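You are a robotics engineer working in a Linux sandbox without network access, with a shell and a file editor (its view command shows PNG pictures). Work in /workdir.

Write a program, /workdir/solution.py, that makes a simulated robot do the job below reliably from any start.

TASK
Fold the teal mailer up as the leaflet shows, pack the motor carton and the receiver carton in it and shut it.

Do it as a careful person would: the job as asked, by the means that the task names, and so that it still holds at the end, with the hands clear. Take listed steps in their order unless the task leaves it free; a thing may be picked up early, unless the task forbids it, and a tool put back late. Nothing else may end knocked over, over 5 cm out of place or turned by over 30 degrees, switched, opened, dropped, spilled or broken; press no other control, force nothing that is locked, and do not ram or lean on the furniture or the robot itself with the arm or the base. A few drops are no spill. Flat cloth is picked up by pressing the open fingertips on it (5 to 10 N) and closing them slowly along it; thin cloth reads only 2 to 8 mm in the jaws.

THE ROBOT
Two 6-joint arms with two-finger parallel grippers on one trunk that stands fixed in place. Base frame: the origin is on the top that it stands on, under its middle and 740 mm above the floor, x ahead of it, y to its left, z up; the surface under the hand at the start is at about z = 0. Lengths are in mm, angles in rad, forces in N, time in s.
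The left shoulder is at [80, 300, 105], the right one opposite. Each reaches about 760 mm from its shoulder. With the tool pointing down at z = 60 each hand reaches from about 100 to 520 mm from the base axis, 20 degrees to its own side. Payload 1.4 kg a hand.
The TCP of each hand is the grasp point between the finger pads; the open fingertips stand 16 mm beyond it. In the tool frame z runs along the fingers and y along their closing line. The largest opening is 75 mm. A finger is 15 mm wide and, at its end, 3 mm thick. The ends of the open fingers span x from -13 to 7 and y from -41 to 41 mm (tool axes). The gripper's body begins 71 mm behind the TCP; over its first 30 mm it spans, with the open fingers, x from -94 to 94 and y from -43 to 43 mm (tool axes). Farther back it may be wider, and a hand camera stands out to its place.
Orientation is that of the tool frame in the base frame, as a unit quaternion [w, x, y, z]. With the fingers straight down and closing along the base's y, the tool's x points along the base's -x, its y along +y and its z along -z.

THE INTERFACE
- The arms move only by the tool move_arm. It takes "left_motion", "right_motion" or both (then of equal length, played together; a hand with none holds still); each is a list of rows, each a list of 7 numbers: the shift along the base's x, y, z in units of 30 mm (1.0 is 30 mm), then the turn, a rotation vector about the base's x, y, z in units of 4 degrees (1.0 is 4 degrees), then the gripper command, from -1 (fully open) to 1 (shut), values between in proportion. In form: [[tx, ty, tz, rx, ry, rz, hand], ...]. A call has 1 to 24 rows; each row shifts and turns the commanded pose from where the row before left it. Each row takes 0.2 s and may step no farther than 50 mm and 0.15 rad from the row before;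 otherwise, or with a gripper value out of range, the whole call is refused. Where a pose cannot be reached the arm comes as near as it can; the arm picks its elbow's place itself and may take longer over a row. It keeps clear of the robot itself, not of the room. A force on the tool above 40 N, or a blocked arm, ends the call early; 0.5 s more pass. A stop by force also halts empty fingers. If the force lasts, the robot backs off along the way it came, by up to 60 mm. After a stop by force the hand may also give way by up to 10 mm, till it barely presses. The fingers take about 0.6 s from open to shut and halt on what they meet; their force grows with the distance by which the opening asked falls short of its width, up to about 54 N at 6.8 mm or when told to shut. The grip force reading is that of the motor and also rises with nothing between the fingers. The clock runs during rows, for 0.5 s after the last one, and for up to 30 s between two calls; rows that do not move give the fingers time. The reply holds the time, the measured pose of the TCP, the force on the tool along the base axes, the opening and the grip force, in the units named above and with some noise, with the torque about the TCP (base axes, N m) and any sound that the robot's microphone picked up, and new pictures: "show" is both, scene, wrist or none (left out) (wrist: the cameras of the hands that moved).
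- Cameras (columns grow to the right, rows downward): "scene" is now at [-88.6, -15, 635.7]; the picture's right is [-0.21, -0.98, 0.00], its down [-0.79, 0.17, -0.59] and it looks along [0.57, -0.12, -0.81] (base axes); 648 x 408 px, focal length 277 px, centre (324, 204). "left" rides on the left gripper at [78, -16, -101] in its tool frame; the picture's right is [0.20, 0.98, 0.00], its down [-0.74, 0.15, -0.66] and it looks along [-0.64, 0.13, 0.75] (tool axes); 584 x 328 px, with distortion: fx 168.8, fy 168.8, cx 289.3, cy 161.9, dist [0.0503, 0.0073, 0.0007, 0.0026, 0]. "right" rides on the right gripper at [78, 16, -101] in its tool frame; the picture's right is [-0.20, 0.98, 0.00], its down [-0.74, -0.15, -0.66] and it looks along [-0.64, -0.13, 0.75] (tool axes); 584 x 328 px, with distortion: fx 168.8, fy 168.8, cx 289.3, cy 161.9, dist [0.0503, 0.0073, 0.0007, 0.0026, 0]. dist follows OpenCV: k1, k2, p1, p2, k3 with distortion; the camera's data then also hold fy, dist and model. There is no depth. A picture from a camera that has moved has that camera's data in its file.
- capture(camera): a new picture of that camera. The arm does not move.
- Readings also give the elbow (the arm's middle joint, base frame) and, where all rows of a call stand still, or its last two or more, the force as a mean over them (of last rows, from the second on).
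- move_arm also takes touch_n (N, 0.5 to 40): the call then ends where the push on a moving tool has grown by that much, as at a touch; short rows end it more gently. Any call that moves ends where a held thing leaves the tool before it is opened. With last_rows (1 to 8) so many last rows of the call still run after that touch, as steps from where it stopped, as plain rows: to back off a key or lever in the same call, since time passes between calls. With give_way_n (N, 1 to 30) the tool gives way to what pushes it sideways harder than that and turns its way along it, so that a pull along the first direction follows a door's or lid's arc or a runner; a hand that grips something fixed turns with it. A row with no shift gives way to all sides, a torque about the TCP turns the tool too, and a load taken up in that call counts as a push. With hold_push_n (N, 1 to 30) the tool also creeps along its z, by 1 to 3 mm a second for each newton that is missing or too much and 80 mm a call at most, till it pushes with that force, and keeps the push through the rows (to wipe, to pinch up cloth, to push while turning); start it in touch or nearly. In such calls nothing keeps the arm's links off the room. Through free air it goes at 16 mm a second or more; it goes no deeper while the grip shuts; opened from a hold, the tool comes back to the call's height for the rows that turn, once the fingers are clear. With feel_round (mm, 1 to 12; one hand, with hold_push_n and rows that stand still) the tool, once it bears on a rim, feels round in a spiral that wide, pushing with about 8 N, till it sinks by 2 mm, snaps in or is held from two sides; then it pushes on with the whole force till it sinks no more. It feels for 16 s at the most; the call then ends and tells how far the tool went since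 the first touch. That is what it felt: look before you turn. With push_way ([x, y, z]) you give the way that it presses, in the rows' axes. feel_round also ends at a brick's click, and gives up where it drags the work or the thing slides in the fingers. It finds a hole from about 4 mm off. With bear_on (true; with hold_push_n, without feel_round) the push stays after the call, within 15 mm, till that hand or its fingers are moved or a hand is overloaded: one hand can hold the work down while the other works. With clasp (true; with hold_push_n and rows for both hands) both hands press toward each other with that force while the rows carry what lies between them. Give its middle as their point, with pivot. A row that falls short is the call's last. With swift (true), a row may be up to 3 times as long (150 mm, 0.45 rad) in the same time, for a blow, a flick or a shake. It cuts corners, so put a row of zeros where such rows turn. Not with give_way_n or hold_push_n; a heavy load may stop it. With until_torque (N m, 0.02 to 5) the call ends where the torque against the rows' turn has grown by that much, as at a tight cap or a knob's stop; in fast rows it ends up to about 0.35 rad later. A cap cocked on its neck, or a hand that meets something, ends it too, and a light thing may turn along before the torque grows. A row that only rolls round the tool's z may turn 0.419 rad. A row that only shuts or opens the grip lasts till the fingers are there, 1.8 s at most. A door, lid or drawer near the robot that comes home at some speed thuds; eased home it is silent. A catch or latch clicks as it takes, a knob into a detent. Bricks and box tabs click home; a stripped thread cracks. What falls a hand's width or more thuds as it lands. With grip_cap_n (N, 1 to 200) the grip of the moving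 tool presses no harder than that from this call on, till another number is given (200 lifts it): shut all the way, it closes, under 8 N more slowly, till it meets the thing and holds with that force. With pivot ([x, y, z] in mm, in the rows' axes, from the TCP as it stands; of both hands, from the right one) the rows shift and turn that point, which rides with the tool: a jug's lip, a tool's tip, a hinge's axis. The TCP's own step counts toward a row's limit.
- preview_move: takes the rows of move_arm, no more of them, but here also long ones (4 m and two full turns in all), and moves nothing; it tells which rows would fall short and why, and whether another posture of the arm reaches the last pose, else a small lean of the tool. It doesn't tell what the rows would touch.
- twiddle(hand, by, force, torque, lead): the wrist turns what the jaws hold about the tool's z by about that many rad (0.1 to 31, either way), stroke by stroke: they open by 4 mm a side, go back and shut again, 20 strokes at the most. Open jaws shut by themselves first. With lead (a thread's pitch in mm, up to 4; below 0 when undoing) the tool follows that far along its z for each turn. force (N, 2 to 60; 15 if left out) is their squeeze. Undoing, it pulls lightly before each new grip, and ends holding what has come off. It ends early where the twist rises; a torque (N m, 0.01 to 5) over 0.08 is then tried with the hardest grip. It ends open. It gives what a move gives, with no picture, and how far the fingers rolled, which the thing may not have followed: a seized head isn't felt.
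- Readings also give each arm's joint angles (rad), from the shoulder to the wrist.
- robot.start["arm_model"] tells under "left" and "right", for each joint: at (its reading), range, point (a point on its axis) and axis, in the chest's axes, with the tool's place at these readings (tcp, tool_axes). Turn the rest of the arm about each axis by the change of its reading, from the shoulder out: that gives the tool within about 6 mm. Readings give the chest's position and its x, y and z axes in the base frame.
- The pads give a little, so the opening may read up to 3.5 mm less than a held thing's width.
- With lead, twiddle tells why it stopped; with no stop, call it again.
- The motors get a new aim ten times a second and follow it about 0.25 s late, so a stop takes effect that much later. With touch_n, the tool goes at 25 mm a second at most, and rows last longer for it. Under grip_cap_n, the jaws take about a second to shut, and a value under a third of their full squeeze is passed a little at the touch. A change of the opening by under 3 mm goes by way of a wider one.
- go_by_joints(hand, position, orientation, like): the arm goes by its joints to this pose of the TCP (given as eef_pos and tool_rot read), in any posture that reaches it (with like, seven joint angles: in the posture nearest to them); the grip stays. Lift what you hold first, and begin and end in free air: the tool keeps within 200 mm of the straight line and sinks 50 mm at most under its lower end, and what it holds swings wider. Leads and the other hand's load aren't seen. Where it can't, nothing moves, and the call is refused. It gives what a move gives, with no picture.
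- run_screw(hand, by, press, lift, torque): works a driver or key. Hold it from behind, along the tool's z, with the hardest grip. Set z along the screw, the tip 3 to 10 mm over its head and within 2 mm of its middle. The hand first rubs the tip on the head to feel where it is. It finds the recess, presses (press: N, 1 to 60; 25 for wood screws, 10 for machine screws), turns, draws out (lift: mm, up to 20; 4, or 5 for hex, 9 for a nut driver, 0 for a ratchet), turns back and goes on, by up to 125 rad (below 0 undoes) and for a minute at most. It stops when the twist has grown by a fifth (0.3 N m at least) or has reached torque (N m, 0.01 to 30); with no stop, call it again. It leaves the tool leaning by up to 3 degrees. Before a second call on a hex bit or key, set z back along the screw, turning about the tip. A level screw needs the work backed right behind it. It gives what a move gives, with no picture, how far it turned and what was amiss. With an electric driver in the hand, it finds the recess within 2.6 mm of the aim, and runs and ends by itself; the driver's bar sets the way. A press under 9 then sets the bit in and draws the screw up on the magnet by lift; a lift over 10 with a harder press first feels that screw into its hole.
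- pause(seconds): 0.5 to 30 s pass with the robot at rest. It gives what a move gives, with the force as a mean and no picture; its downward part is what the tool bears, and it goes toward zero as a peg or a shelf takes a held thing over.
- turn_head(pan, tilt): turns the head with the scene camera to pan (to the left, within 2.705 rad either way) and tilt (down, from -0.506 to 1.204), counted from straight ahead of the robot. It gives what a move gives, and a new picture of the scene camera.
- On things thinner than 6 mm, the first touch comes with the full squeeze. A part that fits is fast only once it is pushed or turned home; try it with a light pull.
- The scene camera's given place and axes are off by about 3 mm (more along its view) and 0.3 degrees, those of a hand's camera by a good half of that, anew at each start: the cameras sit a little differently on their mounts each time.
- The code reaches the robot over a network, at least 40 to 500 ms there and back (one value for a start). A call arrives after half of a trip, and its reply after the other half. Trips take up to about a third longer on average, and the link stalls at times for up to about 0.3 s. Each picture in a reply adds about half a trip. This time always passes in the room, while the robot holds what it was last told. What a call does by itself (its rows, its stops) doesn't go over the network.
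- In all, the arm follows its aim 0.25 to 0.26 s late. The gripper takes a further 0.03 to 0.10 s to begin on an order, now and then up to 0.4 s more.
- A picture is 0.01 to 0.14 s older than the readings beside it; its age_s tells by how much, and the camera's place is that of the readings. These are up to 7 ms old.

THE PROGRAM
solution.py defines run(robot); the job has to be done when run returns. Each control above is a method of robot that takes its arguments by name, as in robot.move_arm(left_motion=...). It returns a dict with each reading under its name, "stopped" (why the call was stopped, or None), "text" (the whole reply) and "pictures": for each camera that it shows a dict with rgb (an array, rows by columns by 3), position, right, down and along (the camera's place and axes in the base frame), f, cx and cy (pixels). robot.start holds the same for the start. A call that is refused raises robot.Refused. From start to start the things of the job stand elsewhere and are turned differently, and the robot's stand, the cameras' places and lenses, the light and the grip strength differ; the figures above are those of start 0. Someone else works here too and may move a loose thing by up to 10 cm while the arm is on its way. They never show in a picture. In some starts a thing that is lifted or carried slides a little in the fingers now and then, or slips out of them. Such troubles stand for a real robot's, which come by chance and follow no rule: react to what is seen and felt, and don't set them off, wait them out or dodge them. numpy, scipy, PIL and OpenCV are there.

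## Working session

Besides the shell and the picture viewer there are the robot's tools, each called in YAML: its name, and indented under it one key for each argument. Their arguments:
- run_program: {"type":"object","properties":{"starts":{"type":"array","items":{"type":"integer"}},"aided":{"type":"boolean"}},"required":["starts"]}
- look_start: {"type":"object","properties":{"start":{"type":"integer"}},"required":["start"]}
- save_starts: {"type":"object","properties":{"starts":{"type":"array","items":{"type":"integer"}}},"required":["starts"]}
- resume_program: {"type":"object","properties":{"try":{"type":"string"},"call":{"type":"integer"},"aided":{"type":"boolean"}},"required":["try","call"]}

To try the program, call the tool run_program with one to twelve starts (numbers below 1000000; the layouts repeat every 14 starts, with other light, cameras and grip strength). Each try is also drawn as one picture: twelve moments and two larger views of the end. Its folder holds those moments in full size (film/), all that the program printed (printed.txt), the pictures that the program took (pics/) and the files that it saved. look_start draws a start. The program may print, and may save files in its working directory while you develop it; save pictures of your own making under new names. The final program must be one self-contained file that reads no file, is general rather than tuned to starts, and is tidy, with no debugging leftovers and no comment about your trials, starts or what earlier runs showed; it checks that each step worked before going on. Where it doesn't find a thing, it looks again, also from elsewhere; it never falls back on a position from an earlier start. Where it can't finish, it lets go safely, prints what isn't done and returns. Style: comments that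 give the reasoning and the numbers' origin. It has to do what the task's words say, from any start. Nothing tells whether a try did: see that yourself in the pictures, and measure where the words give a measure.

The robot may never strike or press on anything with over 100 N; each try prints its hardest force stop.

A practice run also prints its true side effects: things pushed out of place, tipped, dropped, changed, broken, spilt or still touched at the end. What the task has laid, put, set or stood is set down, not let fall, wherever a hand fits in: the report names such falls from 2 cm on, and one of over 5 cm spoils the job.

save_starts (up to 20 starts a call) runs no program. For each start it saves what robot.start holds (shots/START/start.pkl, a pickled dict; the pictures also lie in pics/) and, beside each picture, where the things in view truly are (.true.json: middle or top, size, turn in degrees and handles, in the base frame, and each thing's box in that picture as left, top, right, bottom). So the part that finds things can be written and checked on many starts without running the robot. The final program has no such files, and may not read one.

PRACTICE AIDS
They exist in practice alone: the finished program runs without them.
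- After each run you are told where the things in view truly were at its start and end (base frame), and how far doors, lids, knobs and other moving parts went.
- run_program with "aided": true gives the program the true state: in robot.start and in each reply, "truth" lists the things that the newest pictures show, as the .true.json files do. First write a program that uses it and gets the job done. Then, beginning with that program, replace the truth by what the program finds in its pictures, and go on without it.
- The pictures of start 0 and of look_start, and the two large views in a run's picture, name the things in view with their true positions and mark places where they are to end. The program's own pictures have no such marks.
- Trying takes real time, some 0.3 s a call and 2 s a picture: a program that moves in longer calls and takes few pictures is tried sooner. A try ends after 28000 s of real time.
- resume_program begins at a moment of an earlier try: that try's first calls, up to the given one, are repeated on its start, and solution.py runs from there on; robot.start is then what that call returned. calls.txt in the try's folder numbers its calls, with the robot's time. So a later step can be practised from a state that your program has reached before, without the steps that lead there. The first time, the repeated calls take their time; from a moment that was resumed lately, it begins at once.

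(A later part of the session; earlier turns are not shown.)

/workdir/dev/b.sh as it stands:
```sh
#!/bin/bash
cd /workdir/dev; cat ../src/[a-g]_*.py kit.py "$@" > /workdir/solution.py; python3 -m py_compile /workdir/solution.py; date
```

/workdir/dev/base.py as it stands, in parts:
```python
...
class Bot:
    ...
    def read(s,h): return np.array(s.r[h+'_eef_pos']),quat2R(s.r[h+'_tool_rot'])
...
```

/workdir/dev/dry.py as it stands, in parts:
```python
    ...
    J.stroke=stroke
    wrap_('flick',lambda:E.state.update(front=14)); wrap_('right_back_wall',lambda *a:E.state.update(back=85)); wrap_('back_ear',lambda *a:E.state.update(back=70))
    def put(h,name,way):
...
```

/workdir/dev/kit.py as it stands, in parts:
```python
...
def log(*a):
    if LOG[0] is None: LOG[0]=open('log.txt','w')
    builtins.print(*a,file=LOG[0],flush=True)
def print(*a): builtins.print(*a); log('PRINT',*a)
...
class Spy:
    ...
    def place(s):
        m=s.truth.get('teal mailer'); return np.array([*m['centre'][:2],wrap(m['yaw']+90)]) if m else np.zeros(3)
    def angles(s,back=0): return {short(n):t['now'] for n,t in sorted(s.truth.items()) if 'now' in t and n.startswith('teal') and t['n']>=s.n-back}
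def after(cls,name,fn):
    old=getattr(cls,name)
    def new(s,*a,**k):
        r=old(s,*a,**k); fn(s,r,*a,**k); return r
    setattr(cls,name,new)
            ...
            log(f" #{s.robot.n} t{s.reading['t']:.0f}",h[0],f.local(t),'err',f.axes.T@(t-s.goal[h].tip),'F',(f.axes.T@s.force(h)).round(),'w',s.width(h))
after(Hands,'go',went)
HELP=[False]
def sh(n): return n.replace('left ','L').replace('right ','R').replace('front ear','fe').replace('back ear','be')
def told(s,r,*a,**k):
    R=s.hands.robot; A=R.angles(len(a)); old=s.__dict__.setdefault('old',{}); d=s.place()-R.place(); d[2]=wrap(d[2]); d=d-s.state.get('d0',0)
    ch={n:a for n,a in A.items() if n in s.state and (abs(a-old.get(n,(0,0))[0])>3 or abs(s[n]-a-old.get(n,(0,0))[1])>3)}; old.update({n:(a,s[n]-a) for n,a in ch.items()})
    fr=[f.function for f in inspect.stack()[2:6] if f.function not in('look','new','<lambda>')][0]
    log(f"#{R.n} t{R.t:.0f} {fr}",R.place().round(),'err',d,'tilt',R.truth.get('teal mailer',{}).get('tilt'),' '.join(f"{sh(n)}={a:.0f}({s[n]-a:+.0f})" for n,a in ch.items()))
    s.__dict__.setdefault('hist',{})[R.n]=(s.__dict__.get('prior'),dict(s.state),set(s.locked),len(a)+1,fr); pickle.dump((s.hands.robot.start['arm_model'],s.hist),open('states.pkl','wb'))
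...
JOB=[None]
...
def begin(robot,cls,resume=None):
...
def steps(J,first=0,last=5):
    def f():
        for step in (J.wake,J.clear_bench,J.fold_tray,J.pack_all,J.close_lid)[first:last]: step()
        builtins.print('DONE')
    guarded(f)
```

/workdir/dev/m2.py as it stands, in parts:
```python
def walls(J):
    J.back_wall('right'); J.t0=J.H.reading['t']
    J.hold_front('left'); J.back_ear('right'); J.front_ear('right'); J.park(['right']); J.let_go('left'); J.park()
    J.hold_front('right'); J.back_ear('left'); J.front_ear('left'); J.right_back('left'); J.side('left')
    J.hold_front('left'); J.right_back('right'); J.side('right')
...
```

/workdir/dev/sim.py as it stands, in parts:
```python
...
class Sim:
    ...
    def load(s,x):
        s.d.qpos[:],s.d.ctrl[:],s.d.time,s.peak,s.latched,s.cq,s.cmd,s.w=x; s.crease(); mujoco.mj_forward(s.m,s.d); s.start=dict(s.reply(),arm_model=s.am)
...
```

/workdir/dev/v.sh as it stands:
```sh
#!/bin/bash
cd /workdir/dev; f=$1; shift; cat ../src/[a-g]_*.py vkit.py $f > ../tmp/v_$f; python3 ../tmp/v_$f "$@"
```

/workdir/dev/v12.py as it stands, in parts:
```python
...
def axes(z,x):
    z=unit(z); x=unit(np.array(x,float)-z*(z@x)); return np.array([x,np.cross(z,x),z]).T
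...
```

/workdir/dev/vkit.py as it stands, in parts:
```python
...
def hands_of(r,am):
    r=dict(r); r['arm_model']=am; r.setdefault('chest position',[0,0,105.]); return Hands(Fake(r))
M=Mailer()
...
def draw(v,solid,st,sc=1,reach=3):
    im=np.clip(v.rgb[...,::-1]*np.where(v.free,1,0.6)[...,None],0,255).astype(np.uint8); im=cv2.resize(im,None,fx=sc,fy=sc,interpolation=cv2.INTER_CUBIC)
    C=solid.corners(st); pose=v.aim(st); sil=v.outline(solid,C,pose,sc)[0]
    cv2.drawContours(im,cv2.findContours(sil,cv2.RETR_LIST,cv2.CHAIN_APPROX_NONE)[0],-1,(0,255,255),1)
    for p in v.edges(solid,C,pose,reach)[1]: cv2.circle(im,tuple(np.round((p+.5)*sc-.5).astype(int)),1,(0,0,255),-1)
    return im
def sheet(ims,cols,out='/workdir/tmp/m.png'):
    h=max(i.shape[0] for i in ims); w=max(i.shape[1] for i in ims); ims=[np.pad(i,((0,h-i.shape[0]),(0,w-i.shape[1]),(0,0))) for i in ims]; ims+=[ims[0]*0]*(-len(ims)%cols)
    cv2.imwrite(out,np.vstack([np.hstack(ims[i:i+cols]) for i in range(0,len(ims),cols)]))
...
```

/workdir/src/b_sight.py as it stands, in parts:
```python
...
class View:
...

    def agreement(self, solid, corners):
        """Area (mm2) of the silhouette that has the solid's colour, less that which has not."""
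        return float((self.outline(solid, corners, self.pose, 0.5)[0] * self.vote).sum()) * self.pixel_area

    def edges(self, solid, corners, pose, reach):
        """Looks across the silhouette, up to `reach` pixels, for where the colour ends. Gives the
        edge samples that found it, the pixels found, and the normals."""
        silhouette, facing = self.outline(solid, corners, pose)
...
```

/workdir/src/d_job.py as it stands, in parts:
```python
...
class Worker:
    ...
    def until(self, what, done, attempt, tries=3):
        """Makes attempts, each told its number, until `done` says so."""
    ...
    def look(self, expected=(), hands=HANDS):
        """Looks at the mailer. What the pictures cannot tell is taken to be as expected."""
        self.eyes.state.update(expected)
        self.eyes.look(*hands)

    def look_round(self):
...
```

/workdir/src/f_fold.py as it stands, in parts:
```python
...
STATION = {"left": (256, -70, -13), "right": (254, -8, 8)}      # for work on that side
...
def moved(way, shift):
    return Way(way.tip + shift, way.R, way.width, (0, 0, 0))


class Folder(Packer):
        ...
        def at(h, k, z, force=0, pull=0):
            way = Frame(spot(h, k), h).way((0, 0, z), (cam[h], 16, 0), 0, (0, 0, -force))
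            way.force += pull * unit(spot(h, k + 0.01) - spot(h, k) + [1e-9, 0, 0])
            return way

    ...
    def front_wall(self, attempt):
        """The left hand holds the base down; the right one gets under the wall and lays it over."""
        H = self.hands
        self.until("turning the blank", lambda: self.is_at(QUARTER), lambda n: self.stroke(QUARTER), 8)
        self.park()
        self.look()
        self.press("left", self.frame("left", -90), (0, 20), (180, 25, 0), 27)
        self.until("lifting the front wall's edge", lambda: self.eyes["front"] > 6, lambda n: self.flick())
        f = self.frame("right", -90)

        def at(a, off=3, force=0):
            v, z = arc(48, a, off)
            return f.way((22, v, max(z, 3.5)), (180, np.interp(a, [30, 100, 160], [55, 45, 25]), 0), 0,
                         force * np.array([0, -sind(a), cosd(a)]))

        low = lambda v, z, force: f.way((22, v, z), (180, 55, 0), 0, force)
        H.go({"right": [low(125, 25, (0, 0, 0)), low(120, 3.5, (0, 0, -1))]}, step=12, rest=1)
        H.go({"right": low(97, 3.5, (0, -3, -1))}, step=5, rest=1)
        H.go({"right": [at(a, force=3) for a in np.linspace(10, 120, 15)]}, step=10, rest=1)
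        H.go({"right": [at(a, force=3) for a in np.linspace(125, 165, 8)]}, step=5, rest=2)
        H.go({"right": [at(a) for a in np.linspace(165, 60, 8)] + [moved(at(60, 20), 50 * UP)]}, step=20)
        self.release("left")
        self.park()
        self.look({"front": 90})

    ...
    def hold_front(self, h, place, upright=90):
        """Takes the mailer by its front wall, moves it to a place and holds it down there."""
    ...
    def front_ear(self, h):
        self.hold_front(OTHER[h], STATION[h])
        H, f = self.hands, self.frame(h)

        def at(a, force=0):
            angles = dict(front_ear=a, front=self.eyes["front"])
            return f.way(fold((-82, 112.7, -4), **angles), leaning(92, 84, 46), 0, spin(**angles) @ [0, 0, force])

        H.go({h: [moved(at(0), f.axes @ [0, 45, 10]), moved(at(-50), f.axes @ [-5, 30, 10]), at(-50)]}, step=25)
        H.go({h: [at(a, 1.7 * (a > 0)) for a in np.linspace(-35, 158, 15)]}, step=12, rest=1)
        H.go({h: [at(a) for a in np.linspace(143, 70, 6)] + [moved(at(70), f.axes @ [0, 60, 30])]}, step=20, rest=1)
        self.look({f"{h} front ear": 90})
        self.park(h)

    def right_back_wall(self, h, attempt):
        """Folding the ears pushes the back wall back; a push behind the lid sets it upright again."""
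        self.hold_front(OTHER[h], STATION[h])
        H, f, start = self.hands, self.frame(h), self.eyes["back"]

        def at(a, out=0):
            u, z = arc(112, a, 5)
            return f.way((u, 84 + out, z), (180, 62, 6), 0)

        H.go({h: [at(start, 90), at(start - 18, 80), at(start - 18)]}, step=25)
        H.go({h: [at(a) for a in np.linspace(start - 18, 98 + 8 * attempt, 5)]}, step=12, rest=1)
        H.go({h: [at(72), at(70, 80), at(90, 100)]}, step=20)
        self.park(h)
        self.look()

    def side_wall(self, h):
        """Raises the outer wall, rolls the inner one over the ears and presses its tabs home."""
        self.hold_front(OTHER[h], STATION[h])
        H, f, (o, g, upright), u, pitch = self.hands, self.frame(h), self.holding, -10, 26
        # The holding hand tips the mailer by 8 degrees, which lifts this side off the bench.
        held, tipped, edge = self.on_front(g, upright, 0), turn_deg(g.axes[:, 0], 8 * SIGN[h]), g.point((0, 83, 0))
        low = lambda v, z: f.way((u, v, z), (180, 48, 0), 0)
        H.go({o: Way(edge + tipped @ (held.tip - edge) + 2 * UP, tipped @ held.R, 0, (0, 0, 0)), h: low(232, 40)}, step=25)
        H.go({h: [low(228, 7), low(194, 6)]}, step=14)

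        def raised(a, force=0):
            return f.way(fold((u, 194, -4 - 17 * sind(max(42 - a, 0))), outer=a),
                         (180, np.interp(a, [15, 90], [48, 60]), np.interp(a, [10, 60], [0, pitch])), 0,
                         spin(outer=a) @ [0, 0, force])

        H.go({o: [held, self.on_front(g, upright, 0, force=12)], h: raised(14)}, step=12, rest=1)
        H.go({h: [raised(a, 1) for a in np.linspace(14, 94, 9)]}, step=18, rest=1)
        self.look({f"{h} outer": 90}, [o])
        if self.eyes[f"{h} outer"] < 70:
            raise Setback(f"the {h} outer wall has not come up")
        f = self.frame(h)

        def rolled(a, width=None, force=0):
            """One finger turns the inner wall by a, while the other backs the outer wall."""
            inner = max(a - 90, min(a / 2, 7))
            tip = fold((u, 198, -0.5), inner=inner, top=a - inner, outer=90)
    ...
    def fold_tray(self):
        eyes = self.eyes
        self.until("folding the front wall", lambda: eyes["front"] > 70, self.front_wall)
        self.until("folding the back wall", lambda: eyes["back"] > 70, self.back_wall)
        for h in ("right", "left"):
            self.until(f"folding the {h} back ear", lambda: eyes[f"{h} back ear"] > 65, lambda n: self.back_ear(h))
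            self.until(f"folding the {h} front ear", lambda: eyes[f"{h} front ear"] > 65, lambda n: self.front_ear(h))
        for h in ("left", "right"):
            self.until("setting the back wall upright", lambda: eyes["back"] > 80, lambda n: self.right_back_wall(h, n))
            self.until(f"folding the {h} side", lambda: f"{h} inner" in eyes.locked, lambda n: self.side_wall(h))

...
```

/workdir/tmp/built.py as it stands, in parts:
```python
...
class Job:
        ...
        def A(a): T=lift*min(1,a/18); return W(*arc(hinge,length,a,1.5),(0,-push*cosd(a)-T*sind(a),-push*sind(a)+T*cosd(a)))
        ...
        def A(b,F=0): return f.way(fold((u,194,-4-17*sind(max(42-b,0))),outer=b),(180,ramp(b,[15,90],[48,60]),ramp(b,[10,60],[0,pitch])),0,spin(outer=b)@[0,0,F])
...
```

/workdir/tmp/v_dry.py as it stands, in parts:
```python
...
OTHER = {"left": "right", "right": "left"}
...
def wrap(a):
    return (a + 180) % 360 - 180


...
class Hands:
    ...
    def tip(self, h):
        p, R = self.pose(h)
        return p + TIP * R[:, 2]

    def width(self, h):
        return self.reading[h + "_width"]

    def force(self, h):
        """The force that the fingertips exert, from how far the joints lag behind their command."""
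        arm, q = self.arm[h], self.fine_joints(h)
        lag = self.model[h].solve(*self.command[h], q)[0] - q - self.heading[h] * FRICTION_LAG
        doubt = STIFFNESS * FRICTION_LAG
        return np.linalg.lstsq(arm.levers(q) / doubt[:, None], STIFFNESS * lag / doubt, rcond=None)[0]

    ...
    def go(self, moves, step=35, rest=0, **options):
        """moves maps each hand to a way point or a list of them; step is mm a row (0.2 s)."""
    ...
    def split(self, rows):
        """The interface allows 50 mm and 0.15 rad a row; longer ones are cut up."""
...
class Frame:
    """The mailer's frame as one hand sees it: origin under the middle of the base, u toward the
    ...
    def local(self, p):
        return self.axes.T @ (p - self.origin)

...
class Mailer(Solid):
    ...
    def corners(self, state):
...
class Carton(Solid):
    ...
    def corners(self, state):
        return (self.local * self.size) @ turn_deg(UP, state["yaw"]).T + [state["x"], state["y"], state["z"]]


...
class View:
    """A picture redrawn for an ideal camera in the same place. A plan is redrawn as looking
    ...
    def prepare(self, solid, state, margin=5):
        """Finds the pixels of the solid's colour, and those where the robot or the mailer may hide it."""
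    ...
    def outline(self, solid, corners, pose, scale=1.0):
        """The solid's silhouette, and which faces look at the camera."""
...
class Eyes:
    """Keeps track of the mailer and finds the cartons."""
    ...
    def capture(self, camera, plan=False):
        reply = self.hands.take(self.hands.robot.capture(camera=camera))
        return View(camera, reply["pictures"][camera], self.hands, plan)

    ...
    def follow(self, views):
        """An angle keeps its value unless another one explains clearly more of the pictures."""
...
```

```bash
cd /workdir; cut -c1-230 runs/061_start8/log.txt | grep -v "^  File\|^    \|Traceback" | head -90
```

```text
== #2 t5 real 10 calibrating the arms
#3 t5 calibrate [ 206. -107. -175.] err [-2.1  9.3 -0.3] tilt 0 
#15 t37 calibrate [ 206. -107. -175.] err [-2.2  9.3 -0.3] tilt 0 
#15 t37 calibrate [ 206. -107. -175.] err [-1.3  4.1 -0.4] tilt 0 
CAL True [-0.7  0.2  0.2  0.2 -3.1  2.2 -0.1  0.9  0.2  0.4 -0.6] [-0.1  0.3  0.   1.   1.1 -4.6 -0.8  1.4 -1.8 -0.1 -0.7] [ 1.1 -1.8  3.9 -0.1  0.4  0. ] [0.8 0.4 3.2 0.1 0.1 0.1] [-0.9  1.7 -2.4 -0.  -0.1 -0.1]
== #15 t37 real 79 moving the motor carton aside
#16 t37 CARTON motor ([228.0, -418.0, 10.0], 145.0, 0) scene [-4.5  5.6 -2.7]
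== #16 t37 real 84 moving the receiver carton aside
#17 t37 CARTON receiver ([1.0, 131.0, 9.0], 98.0, 0) scene [0.6 4.1 0.9]
#22 t56 CARTON receiver ([91.0, 144.0, 9.0], 101.0, 0) scene [1.1 3.7 0.4]
#27 t69 CARTON receiver ([158.0, 153.0, 9.0], 102.0, 0) scene [0.9 3.6 0.2]
#32 t86 CARTON receiver ([259.0, 169.0, 9.0], 102.0, 0) scene [1.1 2.8 0.7]
#34 t90 CARTON receiver ([259.0, 169.0, 9.0], 102.0, 0) left [ 0.9  1.2 -0.6]
#44 t108 CARTON receiver ([247.0, 287.0, 9.0], -130.0, 0) scene [ 1.1  3.2 -1.4]
== #45 t111 real 209 folding the front wall
== #45 t111 real 209 turning the blank
#51 t123 stroke [231. -72. 132.] err [ 0.4 -0.  -0.2] tilt 0 Rfe=0(-4)
#56 t135 stroke [239. -53.  97.] err [0.2 0.2 0.1] tilt 0 tuck=-0(-5)
#60 t138 front_wall [239. -53.  97.] err [ 0.4  0.2 -0.1] tilt 0 Rfe=0(+1) tuck=-0(-1)
== #62 t147 real 278 lifting the front wall's edge
#69 t159 flick [239. -52.  97.] err [ 0.3 -0.6  0.1] tilt 0 front=10(-1)
#79 t179 front_wall [239. -52.  97.] err [ 0.4 -0.1  0.2] tilt 0 front=76(-1) Lfe=-7(+2) Rfe=-7(+3)
== #79 t179 real 349 folding the back wall
== #79 t179 real 349 turning the blank round
#88 t199 swing [238. -19.   1.] err [-1.5  0.2 -0.5] tilt 0 front=76(+88)
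   OVERRIDE front
#107 t246 back_wall [239. -19.   2.] err [-0.5  0.1 -0.4] tilt 0 Lbe=-7(-1) Lfe=-7(-2) Rbe=-7(+2) Rinner=0(-4) Router=0(+4) Rtop=0(-3)
== #107 t246 real 508 folding the right back ear
#113 t257 hold_front [253. -12.   8.] err [-0.7 -1.8 -0.2] tilt 0 back=60(-3) front=90(+48) Lfe=-7(-6) Rfe=-7(-2)
   OVERRIDE front
#121 t278 back_ear [253. -11.   8.] err [ 0.2 -1.3 -0.2] tilt 0 front=90(-0) Lbe=-5(+10) Rbe=89(+1) Rfe=-7(+1) Rinner=0(-1) Router=0(+0) Rtop=0(-0)
== #121 t278 real 613 folding the right front ear
#127 t288 front_ear [253. -11.   8.] err [ 0.7 -1.4 -0.2] tilt 0 Lbe=-5(+5) Rfe=84(+6)
== #128 t294 real 664 folding the left back ear
#133 t299 let_go [253. -11.   8.] err [-1.  -0.4 -0.2] tilt 0 Lbe=-5(-1)
  UNREACH right [231.7 -58.3  23.4] 3.7 [0.67, 0.68, 1.49, 1.52, 0.9, -1.02]
  UNREACH right [234.2 -62.3  21.4] 17.0 [0.62, 0.7, 1.5, 1.52, 0.86, -1.0]
#139 t311 hold_front [257. -75. -13.] err [-1.3  1.1  0. ] tilt 0 front=90(+68)
   OVERRIDE front
#147 t331 back_ear [257. -75. -13.] err [-0.4  1.  -0.1] tilt 0 front=90(+3) Lbe=89(+0) Lfe=-7(-3)
== #147 t331 real 769 folding the left front ear
#153 t343 front_ear [257. -75. -13.] err [-0.3  0.8 -0.2] tilt 0 Lfe=82(+8)
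== #154 t349 real 811 setting the back wall upright
#161 t361 right_back_wall [257. -75. -13.] err [-0.3  0.5 -0.3] tilt 0 back=80(-1)
#168 t375 right_back_wall [257. -75. -13.] err [-0.7  0.4 -0.1] tilt 0 
#175 t390 right_back_wall [257. -75. -12.] err [-1.1  0.5 -1. ] tilt 0 
<run_path>.GiveUp: setting the back wall upright

END real 947
```

```bash
cd /workdir; for n in 6 0 12; do echo "--- $n"; cut -c1-200 runs/061_start$n/log.txt | grep -v "^  File\|^    \|Traceback\|^==\|stroke\|calibrate" ; done; grep -h "back=" runs/03[0-9]_start6/log.txt | cut -c1-160 | tail -30
```

```text
--- 6
CAL True [ 0.1 -0.2  0.2 -2.2  0.9  3.6  0.1 -2.2 -0.9  0.3 -0.3] [-0.2  0.5 -0.7  0.3 -0.4 -0.8  0.6 -0.7 -0.9 -0.3 -0.5] [-1.5  1.6  3.1 -0.2 -0.1 -0.1] [-0.7  0.7  1.1  0.1  0.1  0.1] [ 0.3  1.  -1
#16 t45 CARTON motor ([277.0, -357.0, 10.0], -53.0, 0) scene [0.  0.5 1.9]
#17 t45 CARTON receiver ([250.0, 218.0, 9.0], -4.0, 0) scene [ 0.2 -0.5 -1.8]
#19 t54 CARTON receiver ([250.0, 218.0, 9.0], -4.0, 0) left [ 0.1  0.2 -0.7]
#29 t75 CARTON receiver ([250.0, 290.0, 9.0], 50.0, 0) scene [-0.3 -0.4  0.2]
#50 t121 front_wall [246. -42.  94.] err [ 0.8  0.3 -0.2] tilt 0 Lbe=0(+2) Lwing=0(+0)
#59 t147 flick [246. -41.  94.] err [ 0.9 -1.  -0.2] tilt 0 front=9(-0)
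#69 t170 front_wall [246. -41.  94.] err [ 1.  -0.2 -0. ] tilt 0 front=77(+0) Lfe=-8(+1) Rfe=-8(+3)
#78 t193 swing [237. -14.   0.] err [-0.7 -0.2  0.3] tilt 0 front=77(+68)
   OVERRIDE front
#97 t249 back_wall [238. -14.   2.] err [-0.5 -0.4 -0.3] tilt 0 Lbe=-9(+1) Rbe=-9(+1)
  UNREACH left [214.8  32.9  22.4] 8.1 [0.67, 0.75, 1.45, 1.52, 0.74, -1.0]
#103 t263 hold_front [254.  -5.   8.] err [-1.4 -1.1  0.2] tilt 0 back=56(-3) front=90(+55) Lbe=-6(-2)
   OVERRIDE front
#111 t287 back_ear [253.  -2.   9.] err [-0.4 -0.6  0.6] tilt 0 front=90(+0) Lbe=-6(+1) Rbe=91(+4)
#117 t302 front_ear [253.  -2.   9.] err [-0.6 -0.8  0.4] tilt 0 Rfe=87(+3)
#123 t315 let_go [253.  -2.   9.] err [-0.5  0.2  0.1] tilt 0 
#129 t328 hold_front [252. -72. -13.] err [-0.   1.1 -0.1] tilt 0 front=90(+62)
   OVERRIDE front
#137 t352 back_ear [252. -72. -13.] err [-0.3  0.3 -0.3] tilt 0 front=90(+0) Lbe=91(+1)
#143 t366 front_ear [252. -73. -13.] err [-0.   0.9 -0.5] tilt 0 Lfe=86(+4)
#151 t387 right_back_wall [252. -73. -13.] err [-1.1  0.2 -0.3] tilt 0 back=77(-1) front=90(+66) Rwing=0(-4)
   OVERRIDE front
#158 t404 right_back_wall [251. -73. -13.] err [-0.4  0.6 -0. ] tilt 0 front=91(+1)
#165 t422 right_back_wall [250. -72. -12.] err [-0.6 -0.  -0.4] tilt 0 
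<run_path>.GiveUp: setting the back wall upright

END real 1045
--- 0
CAL True [ 0.1  0.4 -0.1  1.   0.1  4.3 -0.1  3.6 -1.3  0.3 -0.8] [-0.1  0.   0.2  1.7  0.1 -1.2  0.5  1.  -2.1 -0.1 -0.2] [ 2.3  1.   0.5 -0.2  0.4  0. ] [0.  0.4 0.1 0.  0.1 0.1] [-0.4  2.8  0.1 -0.
#16 t38 CARTON motor ([164.0, -414.0, 10.0], 34.0, 0) scene None
#18 t45 CARTON motor ([164.0, -414.0, 10.0], 34.0, 0) scene None
#19 t45 CARTON motor ([164.0, -414.0, 10.0], 34.0, 0) right [-1.6  1.2 -0.5]
#20 t45 CARTON receiver ([247.0, 138.0, 9.0], -79.0, 0) scene [ 0.9  2.2 -0.1]
#22 t50 CARTON receiver ([247.0, 138.0, 9.0], -79.0, 0) left [ 0.1  0.7 -0.9]
#32 t69 CARTON receiver ([248.0, 286.0, 9.0], 50.0, 0) scene [0.5 1.4 0.1]
#54 t110 front_wall [245. -47.  97.] err [ 0.7  0.  -0.4] tilt 0 tuck=-0(-1)
#63 t131 flick [245. -46.  97.] err [ 0.8 -1.  -0.4] tilt 0 front=10(-1)
#73 t151 front_wall [245. -46.  97.] err [ 0.9 -0.6 -0.3] tilt 0 front=75(+0) Lfe=-6(+0) Rfe=-6(+2)
#82 t171 swing [238. -20.   0.] err [-1.1  0.1  0.4] tilt 0 front=75(+53)
   OVERRIDE front
#101 t220 back_wall [240. -20.   2.] err [-1.4  0.2 -0.1] tilt 0 Lbe=-6(-2) Lfe=-6(-5) Rbe=-6(+1) Rfe=-6(-3)
#107 t231 hold_front [254.  -9.   8.] err [-0.6 -1.7 -0.1] tilt 0 back=60(-2) front=90(+25)
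   OVERRIDE front
#115 t252 back_ear [254.  -9.   8.] err [-0.7 -1.4 -0.1] tilt 0 front=90(+2) Lbe=-6(+9) Lfe=-5(-1) Rbe=7(+0)
#123 t275 back_ear [254.  -9.   8.] err [-0.6 -1.   0.1] tilt 0 Rbe=89(+2) Rfe=-5(+0)
#129 t287 front_ear [254.  -9.   8.] err [-0.4 -1.1  0.2] tilt 0 Lbe=-6(+4) Rfe=84(+6)
#135 t297 let_go [254.  -9.   8.] err [-0.2  0.   0.1] tilt 0 Lbe=-6(+0)
#141 t308 hold_front [259. -70. -12.] err [ 0.1  1.3 -1.2] tilt 1 
#149 t329 back_ear [258. -73. -13.] err [-0.5  0.7 -0.1] tilt 0 Lbe=89(+0)
#155 t340 front_ear [258. -74. -13.] err [-0.3  1.6 -0.3] tilt 0 Lfe=82(+8)
#163 t358 right_back_wall [258. -74. -13.] err [-0.3  1.4 -0.5] tilt 0 back=80(-0)
#170 t372 right_back_wall [257. -73. -13.] err [-0.1  0.5 -0.1] tilt 0 
#177 t387 right_back_wall [256. -73. -12.] err [-0.3  1.2 -0.5] tilt 0 
<run_path>.GiveUp: setting the back wall upright

END real 1024
--- 12
CAL True [-0.1  0.2 -0.1 -0.4  0.1  0.3 -0.6  1.3  0.3  0.3 -0.7] [ 0.2  0.2  0.3  0.5  1.5  1.   0.1  1.  -1.4 -0.1 -0.7] [ 1.2 -1.1  4.1 -0.1  0.1  0.2] [-0.3  1.7 -0.1 -0.1  0.   0. ] [-1.5 -0.2 -1
#16 t45 CARTON motor ([210.0, -409.0, 10.0], -162.0, 0) scene [ 0.5  4.7 -0.4]
#17 t45 CARTON receiver ([193.0, 229.0, 9.0], 131.0, 0) scene [-0.9 -0.7  0.9]
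#22 t67 CARTON receiver ([254.0, 148.0, 9.0], 128.0, 0) scene [-0.6  0.7 -0.2]
#24 t70 CARTON receiver ([254.0, 148.0, 9.0], 128.0, 0) left [ 0.6  0.8 -0.1]
#34 t91 CARTON receiver ([250.0, 287.0, 9.0], -130.0, 0) scene [-1.5 -0.6  0.8]
#56 t137 front_wall [240. -40.  93.] err [-1.1 -0.7  0.5] tilt 0 tuck=0(-1)
#65 t161 flick [240. -40.  94.] err [-0.7 -0.4 -0.4] tilt 0 front=10(-1)
#75 t184 front_wall [240. -40.  94.] err [-0.8 -0.1 -0.2] tilt 0 front=76(-0) Lfe=-6(+1) Rfe=-6(+3)
#84 t207 swing [240. -16.   0.] err [-2.6  0.   0.2] tilt 0 front=76(+73) Linner=-0(+4) Ltop=-0(-5) Rinner=-0(-3)
   OVERRIDE front
#103 t261 back_wall [241. -16.   1.] err [-2.7  0.1  0.2] tilt 0 Lbe=-7(-3) Rbe=-7(-4) Rfe=-6(-0) Router=0(+3)
  UNREACH left [217.   33.6  21.9] 6.9 [0.68, 0.77, 1.44, 1.52, 0.75, -0.96]
#109 t275 hold_front [254. -11.   8.] err [-2.9 -1.4 -0.1] tilt 0 back=53(-1) front=90(+55)
   OVERRIDE front
#117 t299 back_ear [254. -10.   8.] err [-1.6 -1.1  0.1] tilt 0 front=90(+0) Rbe=89(+1)
#123 t312 front_ear [254.  -9.   8.] err [-1.5 -1.7  0.2] tilt 0 Rfe=83(+8)
#129 t325 let_go [254.  -9.   8.] err [-2.9 -1.2  0.2] tilt 0 
  UNREACH right [231.7 -59.6  20.1] 9.6 [0.66, 0.7, 1.48, 1.52, 0.88, -1.12]
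  UNREACH right [239. -62.  14.] 46.8 [0.57, 0.76, 1.49, 1.52, 0.77, -1.06]
#135 t341 hold_front [262. -69. -13.] err [-3.3  1.4  0.3] tilt 0 back=57(-2) front=90(+61)
   OVERRIDE front
#143 t364 back_ear [261. -69. -13.] err [-1.4  0.8  0.1] tilt 0 front=90(+0) Lbe=90(-0)
#149 t378 front_ear [262. -70. -13.] err [-2.2  1.6 -0. ] tilt 0 Lfe=85(+5)
#157 t398 right_back_wall [262. -70. -13.] err [-2.3  1.3 -0. ] tilt 0 back=73(-0)
#164 t415 right_back_wall [261. -69. -13.] err [-2.   0.5  0.3] tilt 0 
#171 t432 right_back_wall [260. -69. -12.] err [-1.7  1.4 -0.2] tilt 0 Linner=-0(+0)
<run_path>.GiveUp: setting the back wall upright

END real 1098
     [232. -21.   0.] tilt 8 back=14 front=83 lid=10 Rbe=4 Rfe=-13 Rout=6 Rtop=2 
     [232. -20.   0.] tilt 0 back=11 front=83 Lfe=-14 Rfe=-13 Rtop=2 
     [232. -20.   0.] tilt 0 back=11 front=83 Lfe=-13 Rfe=-13 Rtop=2 
     [232. -20.   0.] tilt 0 back=11 front=83 Rfe=-13 Rtop=2 
     [233. -19.   0.] tilt 11 back=12 front=83 Rfe=-13 
     [234. -20.  -1.] tilt 0 back=70 lid=8 
     [234. -20.  -1.] tilt 0 back=32 lid=1 
     [234. -20.  -1.] tilt 0 back=135 lid=9 
     [234. -20.  -1.] tilt 0 back=71 lid=1 
     [234. -19.  -1.] tilt 0 back=69 Lbe=130 
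     [244.   1.  -1.] tilt 0 back=66 front=78 
     [242.   2.   0.] tilt 0 back=63 front=76 
     [245.  11.   3.] tilt 0 back=66 Rbe=150 Rwing=79 
     [245.  11.   3.] tilt 0 back=62 Rbe=82 Rwing=41 
     [234. -20.  -1.] tilt 0 back=70 front=83 Lfe=-13 Rfe=-13 
     [249. -69. -14.] tilt 0 back=68 Lbe=138 
     [247.  -2.   8.] tilt 0 back=66 Rbe=152 
     [249.  17.   9.] tilt 0 back=64 front=82 Rbe=89 Rfe=89 Rin=108 Rout=90 Rtop=72 
     [207. -47. -19.] tilt 36 back=62 Lbe=88 Lfe=89 Lin=78 Lout=86 Ltop=61 
     [248.  14.   9.] tilt 0 back=64 front=82 Rbe=89 Rfe=89 Rin=88 Rout=89 Rtop=78 
     [248.  13.   9.] tilt 1 back=64 front=82 Rbe=89 Rfe=89 Rin=90 Rout=89 Rtop=79 
```

```bash
cd /workdir; cat >> dev/vkit.py <<'E'
def short(n):
    n=n[12:]
    for a,b in(('inner wall','inner'),('outer wall','outer'),('wall top','top'),('lid wing','wing'),('tuck flap','tuck'),(' wall','')): n=n.replace(a,b)
    return n
def sh(n): return n.replace('left ','L').replace('right ','R').replace('front ear','fe').replace('back ear','be')
def load_look(run,n):
    am,hist=pickle.load(open(f'/workdir/runs/{run}/states.pkl','rb')); prior,state,locked,k,fr=hist[n]; V=[]
    for i in range(n-k+1,n+1):
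        d=pickle.load(open(f'/workdir/runs/{run}/look{i:03d}.pkl','rb')); H=hands_of(d['r'],am); (c,p),=d['r']['pictures'].items(); V.append(View(c,p,H))
    T={short(m):t['now'] for m,t in d['truth'].items() if 'now' in t and m.startswith('teal') and t['n']>n-k}; m=d['truth']['teal mailer']
    d0=state.get('d0',np.zeros(3)); T.update(x=m['centre'][0]+d0[0],y=m['centre'][1]+d0[1],yaw=wrap(m['yaw']+90))
    return V,prior,state,locked,T,H,fr
def looks_of(run):
    hist=pickle.load(open(f'/workdir/runs/{run}/states.pkl','rb'))[1]; return [n for n,h in hist.items() if h[0] and h[4] not in('calibrate',)]
def brief(s): return ' '.join(f'{sh(n)}={s[n]:.0f}' for n in['x','y','yaw']+list(M.panels) if n in s and abs(s[n])>3)
E
cat > dev/v15.py <<'E'
run=sys.argv[1]; ims=[]
for n in map(int,sys.argv[2:]):
    V,prior,state,locked,T,H,fr=load_look(run,n); print(n,fr,'\n prior',brief(prior),'\n found',brief(state),'\n truth',brief(T))
    for v in V:
        s={**state,**T}; v.prepare(M,s); im=draw(v,M,s); im[(v.coloured==0)&(v.outline(M,M.corners(s),v.pose)[0]>0)&(v.free>0)]=(255,0,255); ims.append(im)
    ims+=[ims[0]*0]*(3-len(V))
sheet(ims,3)
E
dev/v.sh v15.py 061_start8 88 107 113
```

```text
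88 swing 
 prior x=235 y=-20 front=75 Lfe=-5 Rfe=-4 
 found x=235 y=-15 front=164 Lfe=-5 Rfe=-4 Router=3 
 truth x=237 y=-15 front=76 Lfe=-7 Rfe=-7
107 back_wall 
 prior x=235 y=-15 front=76 back=83 Lfe=-5 Rfe=-4 Router=3 
 found x=237 y=-15 front=130 back=77 tuck=4 Lfe=-9 Lbe=-7 Rfe=-7 Rbe=-5 Router=4 Rtop=-3 Rinner=-4 
 truth x=238 y=-15 Lfe=-7 Lbe=-7 Rfe=-7 Rbe=-7
113 hold_front 
 prior x=254 y=-8 yaw=8 front=90 back=77 tuck=4 Lfe=-9 Lbe=-7 Rfe=-7 Rbe=-5 Router=4 Rtop=-3 Rinner=-4 
 found x=251 y=-10 yaw=8 front=138 back=57 tuck=3 Lfe=-13 Lbe=-9 Rfe=-9 Rbe=-6 Rinner=-3 Rwing=4 
 truth x=252 y=-8 yaw=8 front=90 back=60 Lfe=-7 Lbe=-6 Rfe=-7
```

View /workdir/tmp/m.png

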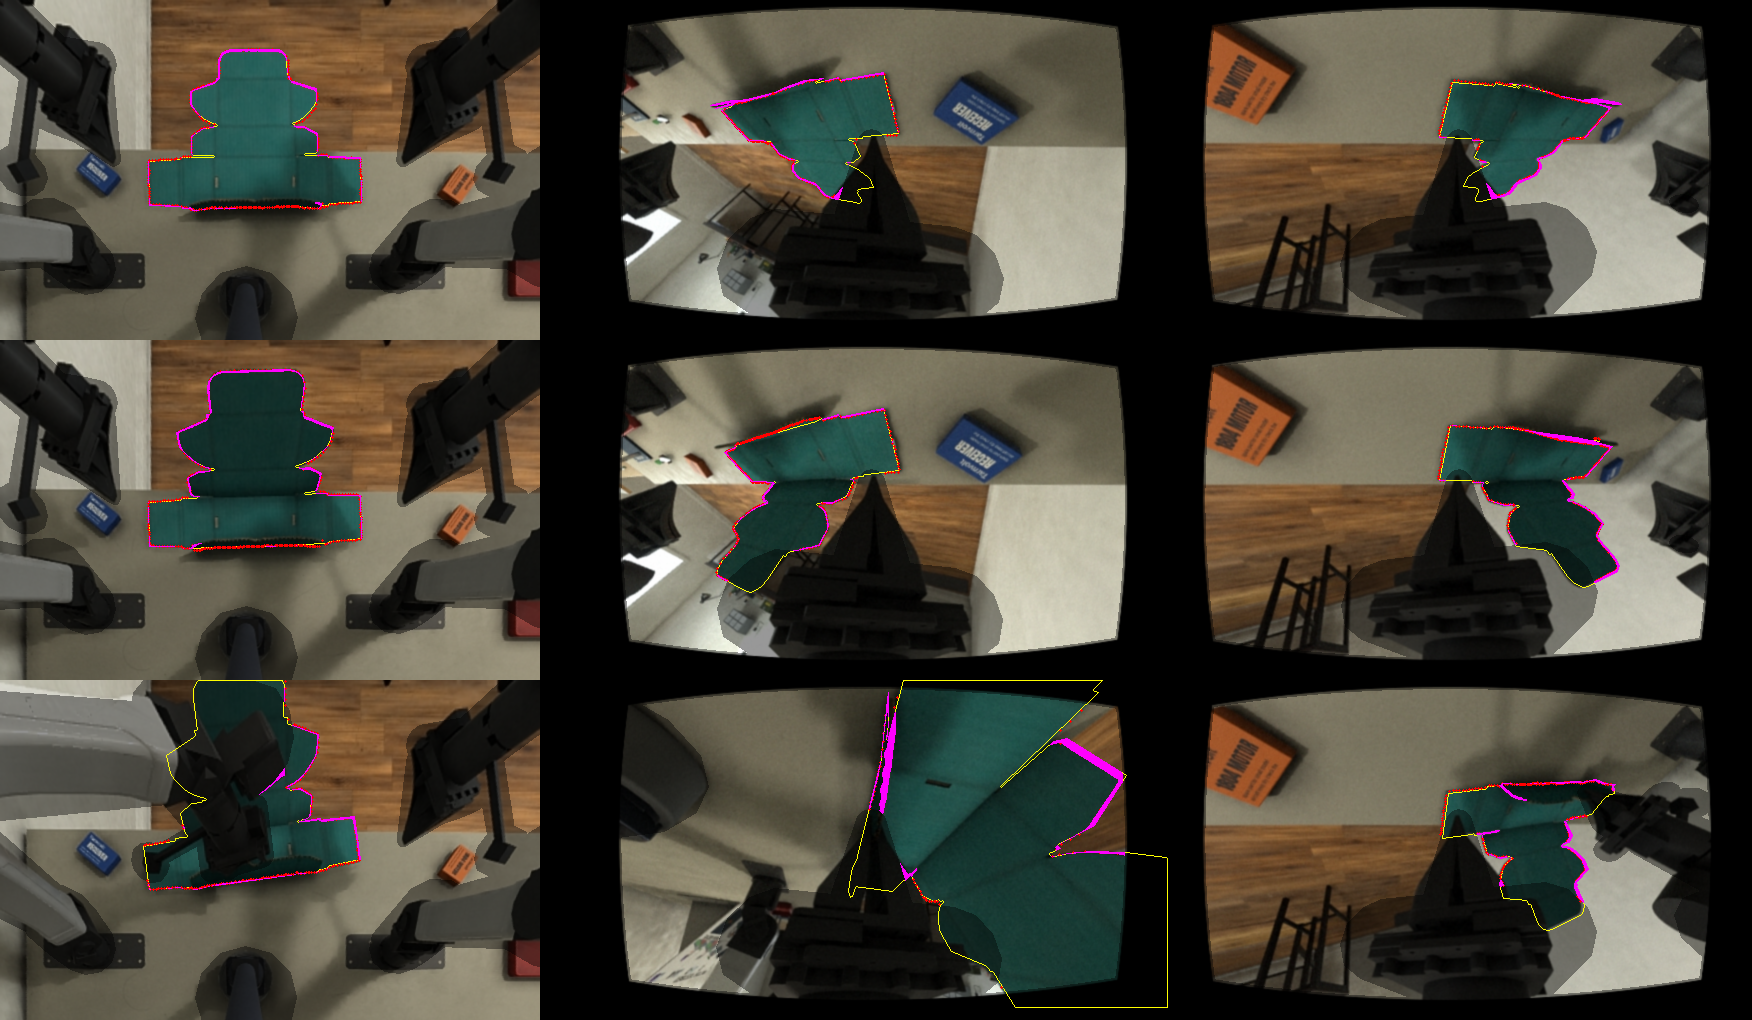

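```bash
cd /workdir; python3 - <<'E'
p='src/b_sight.py'; s=open(p).read()
s=s.replace('''    def agreement(self, solid, corners):
        """Area (mm2) of the silhouette that has the solid's colour, less that which has not."""
        return float((self.outline(solid, corners, self.pose, 0.5)[0] * self.vote).sum()) * self.pixel_area
''','''    def agreement(self, solid, corners):
        """Area (mm2) of the silhouette that has the solid's colour, less that which has not. A rim
        of two pixels is let off, since cut edges are brown and a panel may be seen edge on."""
        silhouette, kernel = self.outline(solid, corners, self.pose, 0.5)[0], np.ones((3, 3), np.uint8)
        return self.pixel_area * (cv2.mean(self.vote, silhouette)[0] * cv2.countNonZero(silhouette)
                                  - self.vote[(silhouette > cv2.erode(silhouette, kernel)) & (self.vote < 0)].sum())
''')
open(p,'w').write(s)
E
cat > dev/v16.py <<'E'
for run in sys.argv[1:]:
    run,*sel=run.split(':')
    for n in looks_of(run):
        if sel and not int(sel[0])<=n<=int(sel[-1]): continue
        V,prior,state,locked,T,H,fr=load_look(run,n); E=Eyes(H); E.state=dict(prior); E.locked=locked; t0=time.time()
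        if prior['front']>110: E.state['front']=80
        V=[v for v in V if v.name=='scene' or np.linalg.norm(v.centre[:2]-[prior['x'],prior['y']])>215 or fr=='flick']
        try: E.follow(V)
        except Setback as e: print(run,n,e); continue
        d={k:wrap(E[k]-T[k]) for k in T if k in E.state}; bad={k:v for k,v in d.items() if abs(v)>(2 if k in('x','y','yaw') else 9 if k.split()[-1] in('ear','top','inner') else 4.5)}
        if bad: print(run,n,fr,len(V),f'{time.time()-t0:.1f}s',' '.join(f'{sh(k)}={T[k]:.0f}({v:+.0f})' for k,v in bad.items()))
E
(dev/v.sh v16.py 061_start8 061_start6 > tmp/o1.txt 2>&1 &  sleep 1; dev/v.sh v16.py 061_start0 061_start12 > tmp/o2.txt 2>&1; wait); cat tmp/o1.txt tmp/o2.txt
```

```text
061_start0 123 back_ear 2 1.7s Lbe=-6(+9)
061_start12 109 hold_front 2 1.2s x=254(-2)
061_start12 135 hold_front 2 1.2s x=262(-3)
061_start12 149 front_ear 2 1.8s x=262(-2)
061_start12 157 right_back_wall 2 1.7s x=262(-3)
061_start12 164 right_back_wall 2 1.2s x=261(-2)
```

```bash
cd /workdir; python3 - <<'E'
p='src/d_job.py'; s=open(p).read()
s=s.replace('''        """Looks at the mailer. What the pictures cannot tell is taken to be as expected."""
        self.eyes.state.update(expected)
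        self.eyes.look(*hands)
''','''        """Looks at the mailer. What the pictures cannot tell is taken to be as expected. A hand
        that holds the mailer is too near and too bent by its load to see it well."""
        self.eyes.state.update(expected)
        self.eyes.look(*[h for h in hands if not self.holding or h != self.holding[0]])
''')
open(p,'w').write(s)
p='src/f_fold.py'; s=open(p).read()
s=s.replace('[at(a, force=3) for a in np.linspace(125, 165, 8)]','[at(a, force=4.5) for a in np.linspace(125, 165, 8)]')
s=s.replace('self.look({"front": 90})','self.look({"front": 83})')
s=s.replace('''        H.go({h: [at(a) for a in np.linspace(143, 70, 6)] + [moved(at(70), f.axes @ [0, 60, 30])]}, step=20, rest=1)
''','''        # Only from behind the wall does an ear that still stands out show against the bench.
        H.go({h: [at(a) for a in np.linspace(143, 70, 6)]
              + [moved(at(70), f.axes @ shift) for shift in ([0, 60, 30], [80, 85, 40])]}, step=20, rest=1)
''')
s=s.replace('''    def right_back_wall(self, h, attempt):
        """Folding the ears pushes the back wall back; a push behind the lid sets it upright again."""
        self.hold_front(OTHER[h], STATION[h])
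''','''    def right_back_wall(self, h):
        """A back wall that leans back lifts its ears into the way of the side walls. A push behind
        the lid sets it up as far as the ears allow."""
''').replace('98 + 8 * attempt','100')
s=s.replace('''presses its tabs home."""
        self.hold_front(OTHER[h], STATION[h])
''','''presses its tabs home."""
        self.hold_front(OTHER[h], STATION[h])
        if self.eyes["back"] < 79:
            self.right_back_wall(h)
''')
s=s.replace('''            self.until("setting the back wall upright", lambda: eyes["back"] > 80, lambda n: self.right_back_wall(h, n))
''','')
s=s.replace('self.look({f"{h} outer": 90}, [o])','self.look({f"{h} outer": 90}, ())')
open(p,'w').write(s)
p='dev/kit.py'; s=open(p).read()
s=s.replace("after(Hands,'go',went)","""after(Hands,'go',went)
PEEK=set()
def peek(s,r,moves,*a,**k):
    f=inspect.stack()[2]
    if f.function in PEEK and k.get('rest'):
        R=s.robot; R.capture(camera='scene'); A=R.angles(); old=s.__dict__.setdefault('old',{}); ch={n:a for n,a in A.items() if abs(a-old.get(n,0))>3}; old.update(ch); h=list(moves)[-1]; F=Frame(R.place()+JOB[0].eyes.state['d0'],h)
        log(f"   peek#{R.n} {f.function}:{f.lineno}",R.place(),R.truth['teal mailer']['tilt'],h[0],F.local(s.tip(h)).round(),'F',(F.axes.T@s.force(h)).round(),'w',s.width(h),' '.join(f'{sh(n)}={a:.0f}' for n,a in ch.items()))
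after(Hands,'go',peek)""").replace("f=inspect.stack()[2]\n","f=[f for f in inspect.stack()[2:5] if f.function!='new'][0]\n")
open(p,'w').write(s)
E
cat > dev/n1.py <<'E'
def run(robot):
    J=begin(robot,Folder); HELP[0]=True; PEEK.update(('front_wall','back_wall','side_wall','seat','tuck_flap','wing','shut')); steps(J)
E
sed -i "s/wrap_('right_back_wall',lambda \*a:E.state.update(back=85))/wrap_('right_back_wall',lambda *a:E.state.update(back=82))/" dev/dry.py; dev/v.sh dry.py 6 2>&1 | cut -c1-1500; dev/b.sh n1.py
```

```text
stroke [ 260.4  -82.9 -171.2] stroke [254.1 -65.3 132.8] 
 6 t 544 calls 207 pics 95 {'calibrate:948': (22, 'l elbow/wall'), 'calibrate:950': (21, 'l elbow/wall'), 'front_wall:1199': (19, 'r camera/upper arm'), 'front_wall:1201': (8, 'l rail/table'), 'front_wall:1211': (17, 'r rail/table'), 'front_wall:1212': (22, 'r rail/table'), 'front_wall:1216': (14, 'l rail/table'), 'swing:1225': (19, 'hands'), 'back_wall:1250': (12, 'r camera/table'), 'hold_front:1277': (18, 'l elbow/wall'), 'back_ear:1313': (17, 'hands'), 'back_ear:1314': (21, 'hands'), 'hold_front:1282': (21, 'r camera/column'), 'side_wall:1357': (19, 'r camera/column'), 'side_wall:1365': (21, 'r camera/column'), 'side_wall:1382': (14, 'hands'), 'let_go:1291': (13, 'hands'), 'let_go:1292': (19, 'l elbow/wall'), 'side_wall:1366': (19, 'r camera/column'), 'pack:1085': (21, 'l elbow/wall'), 'tuck_flap:1454 reach': (-8, 'right J4'), 'tuck_flap:1457 reach': (-14, 'right J4'), 'tuck_flap:1460 reach': (-8, 'right J4'), 'wing:1479': (16, 'l elbow/wall'), 'wing:1480': (17, 'l elbow/wall'), 'wing:1481': (18, 'l elbow/wall'), 'wing:1482': (10, 'l camera/column')}
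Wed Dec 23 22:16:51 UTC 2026
```

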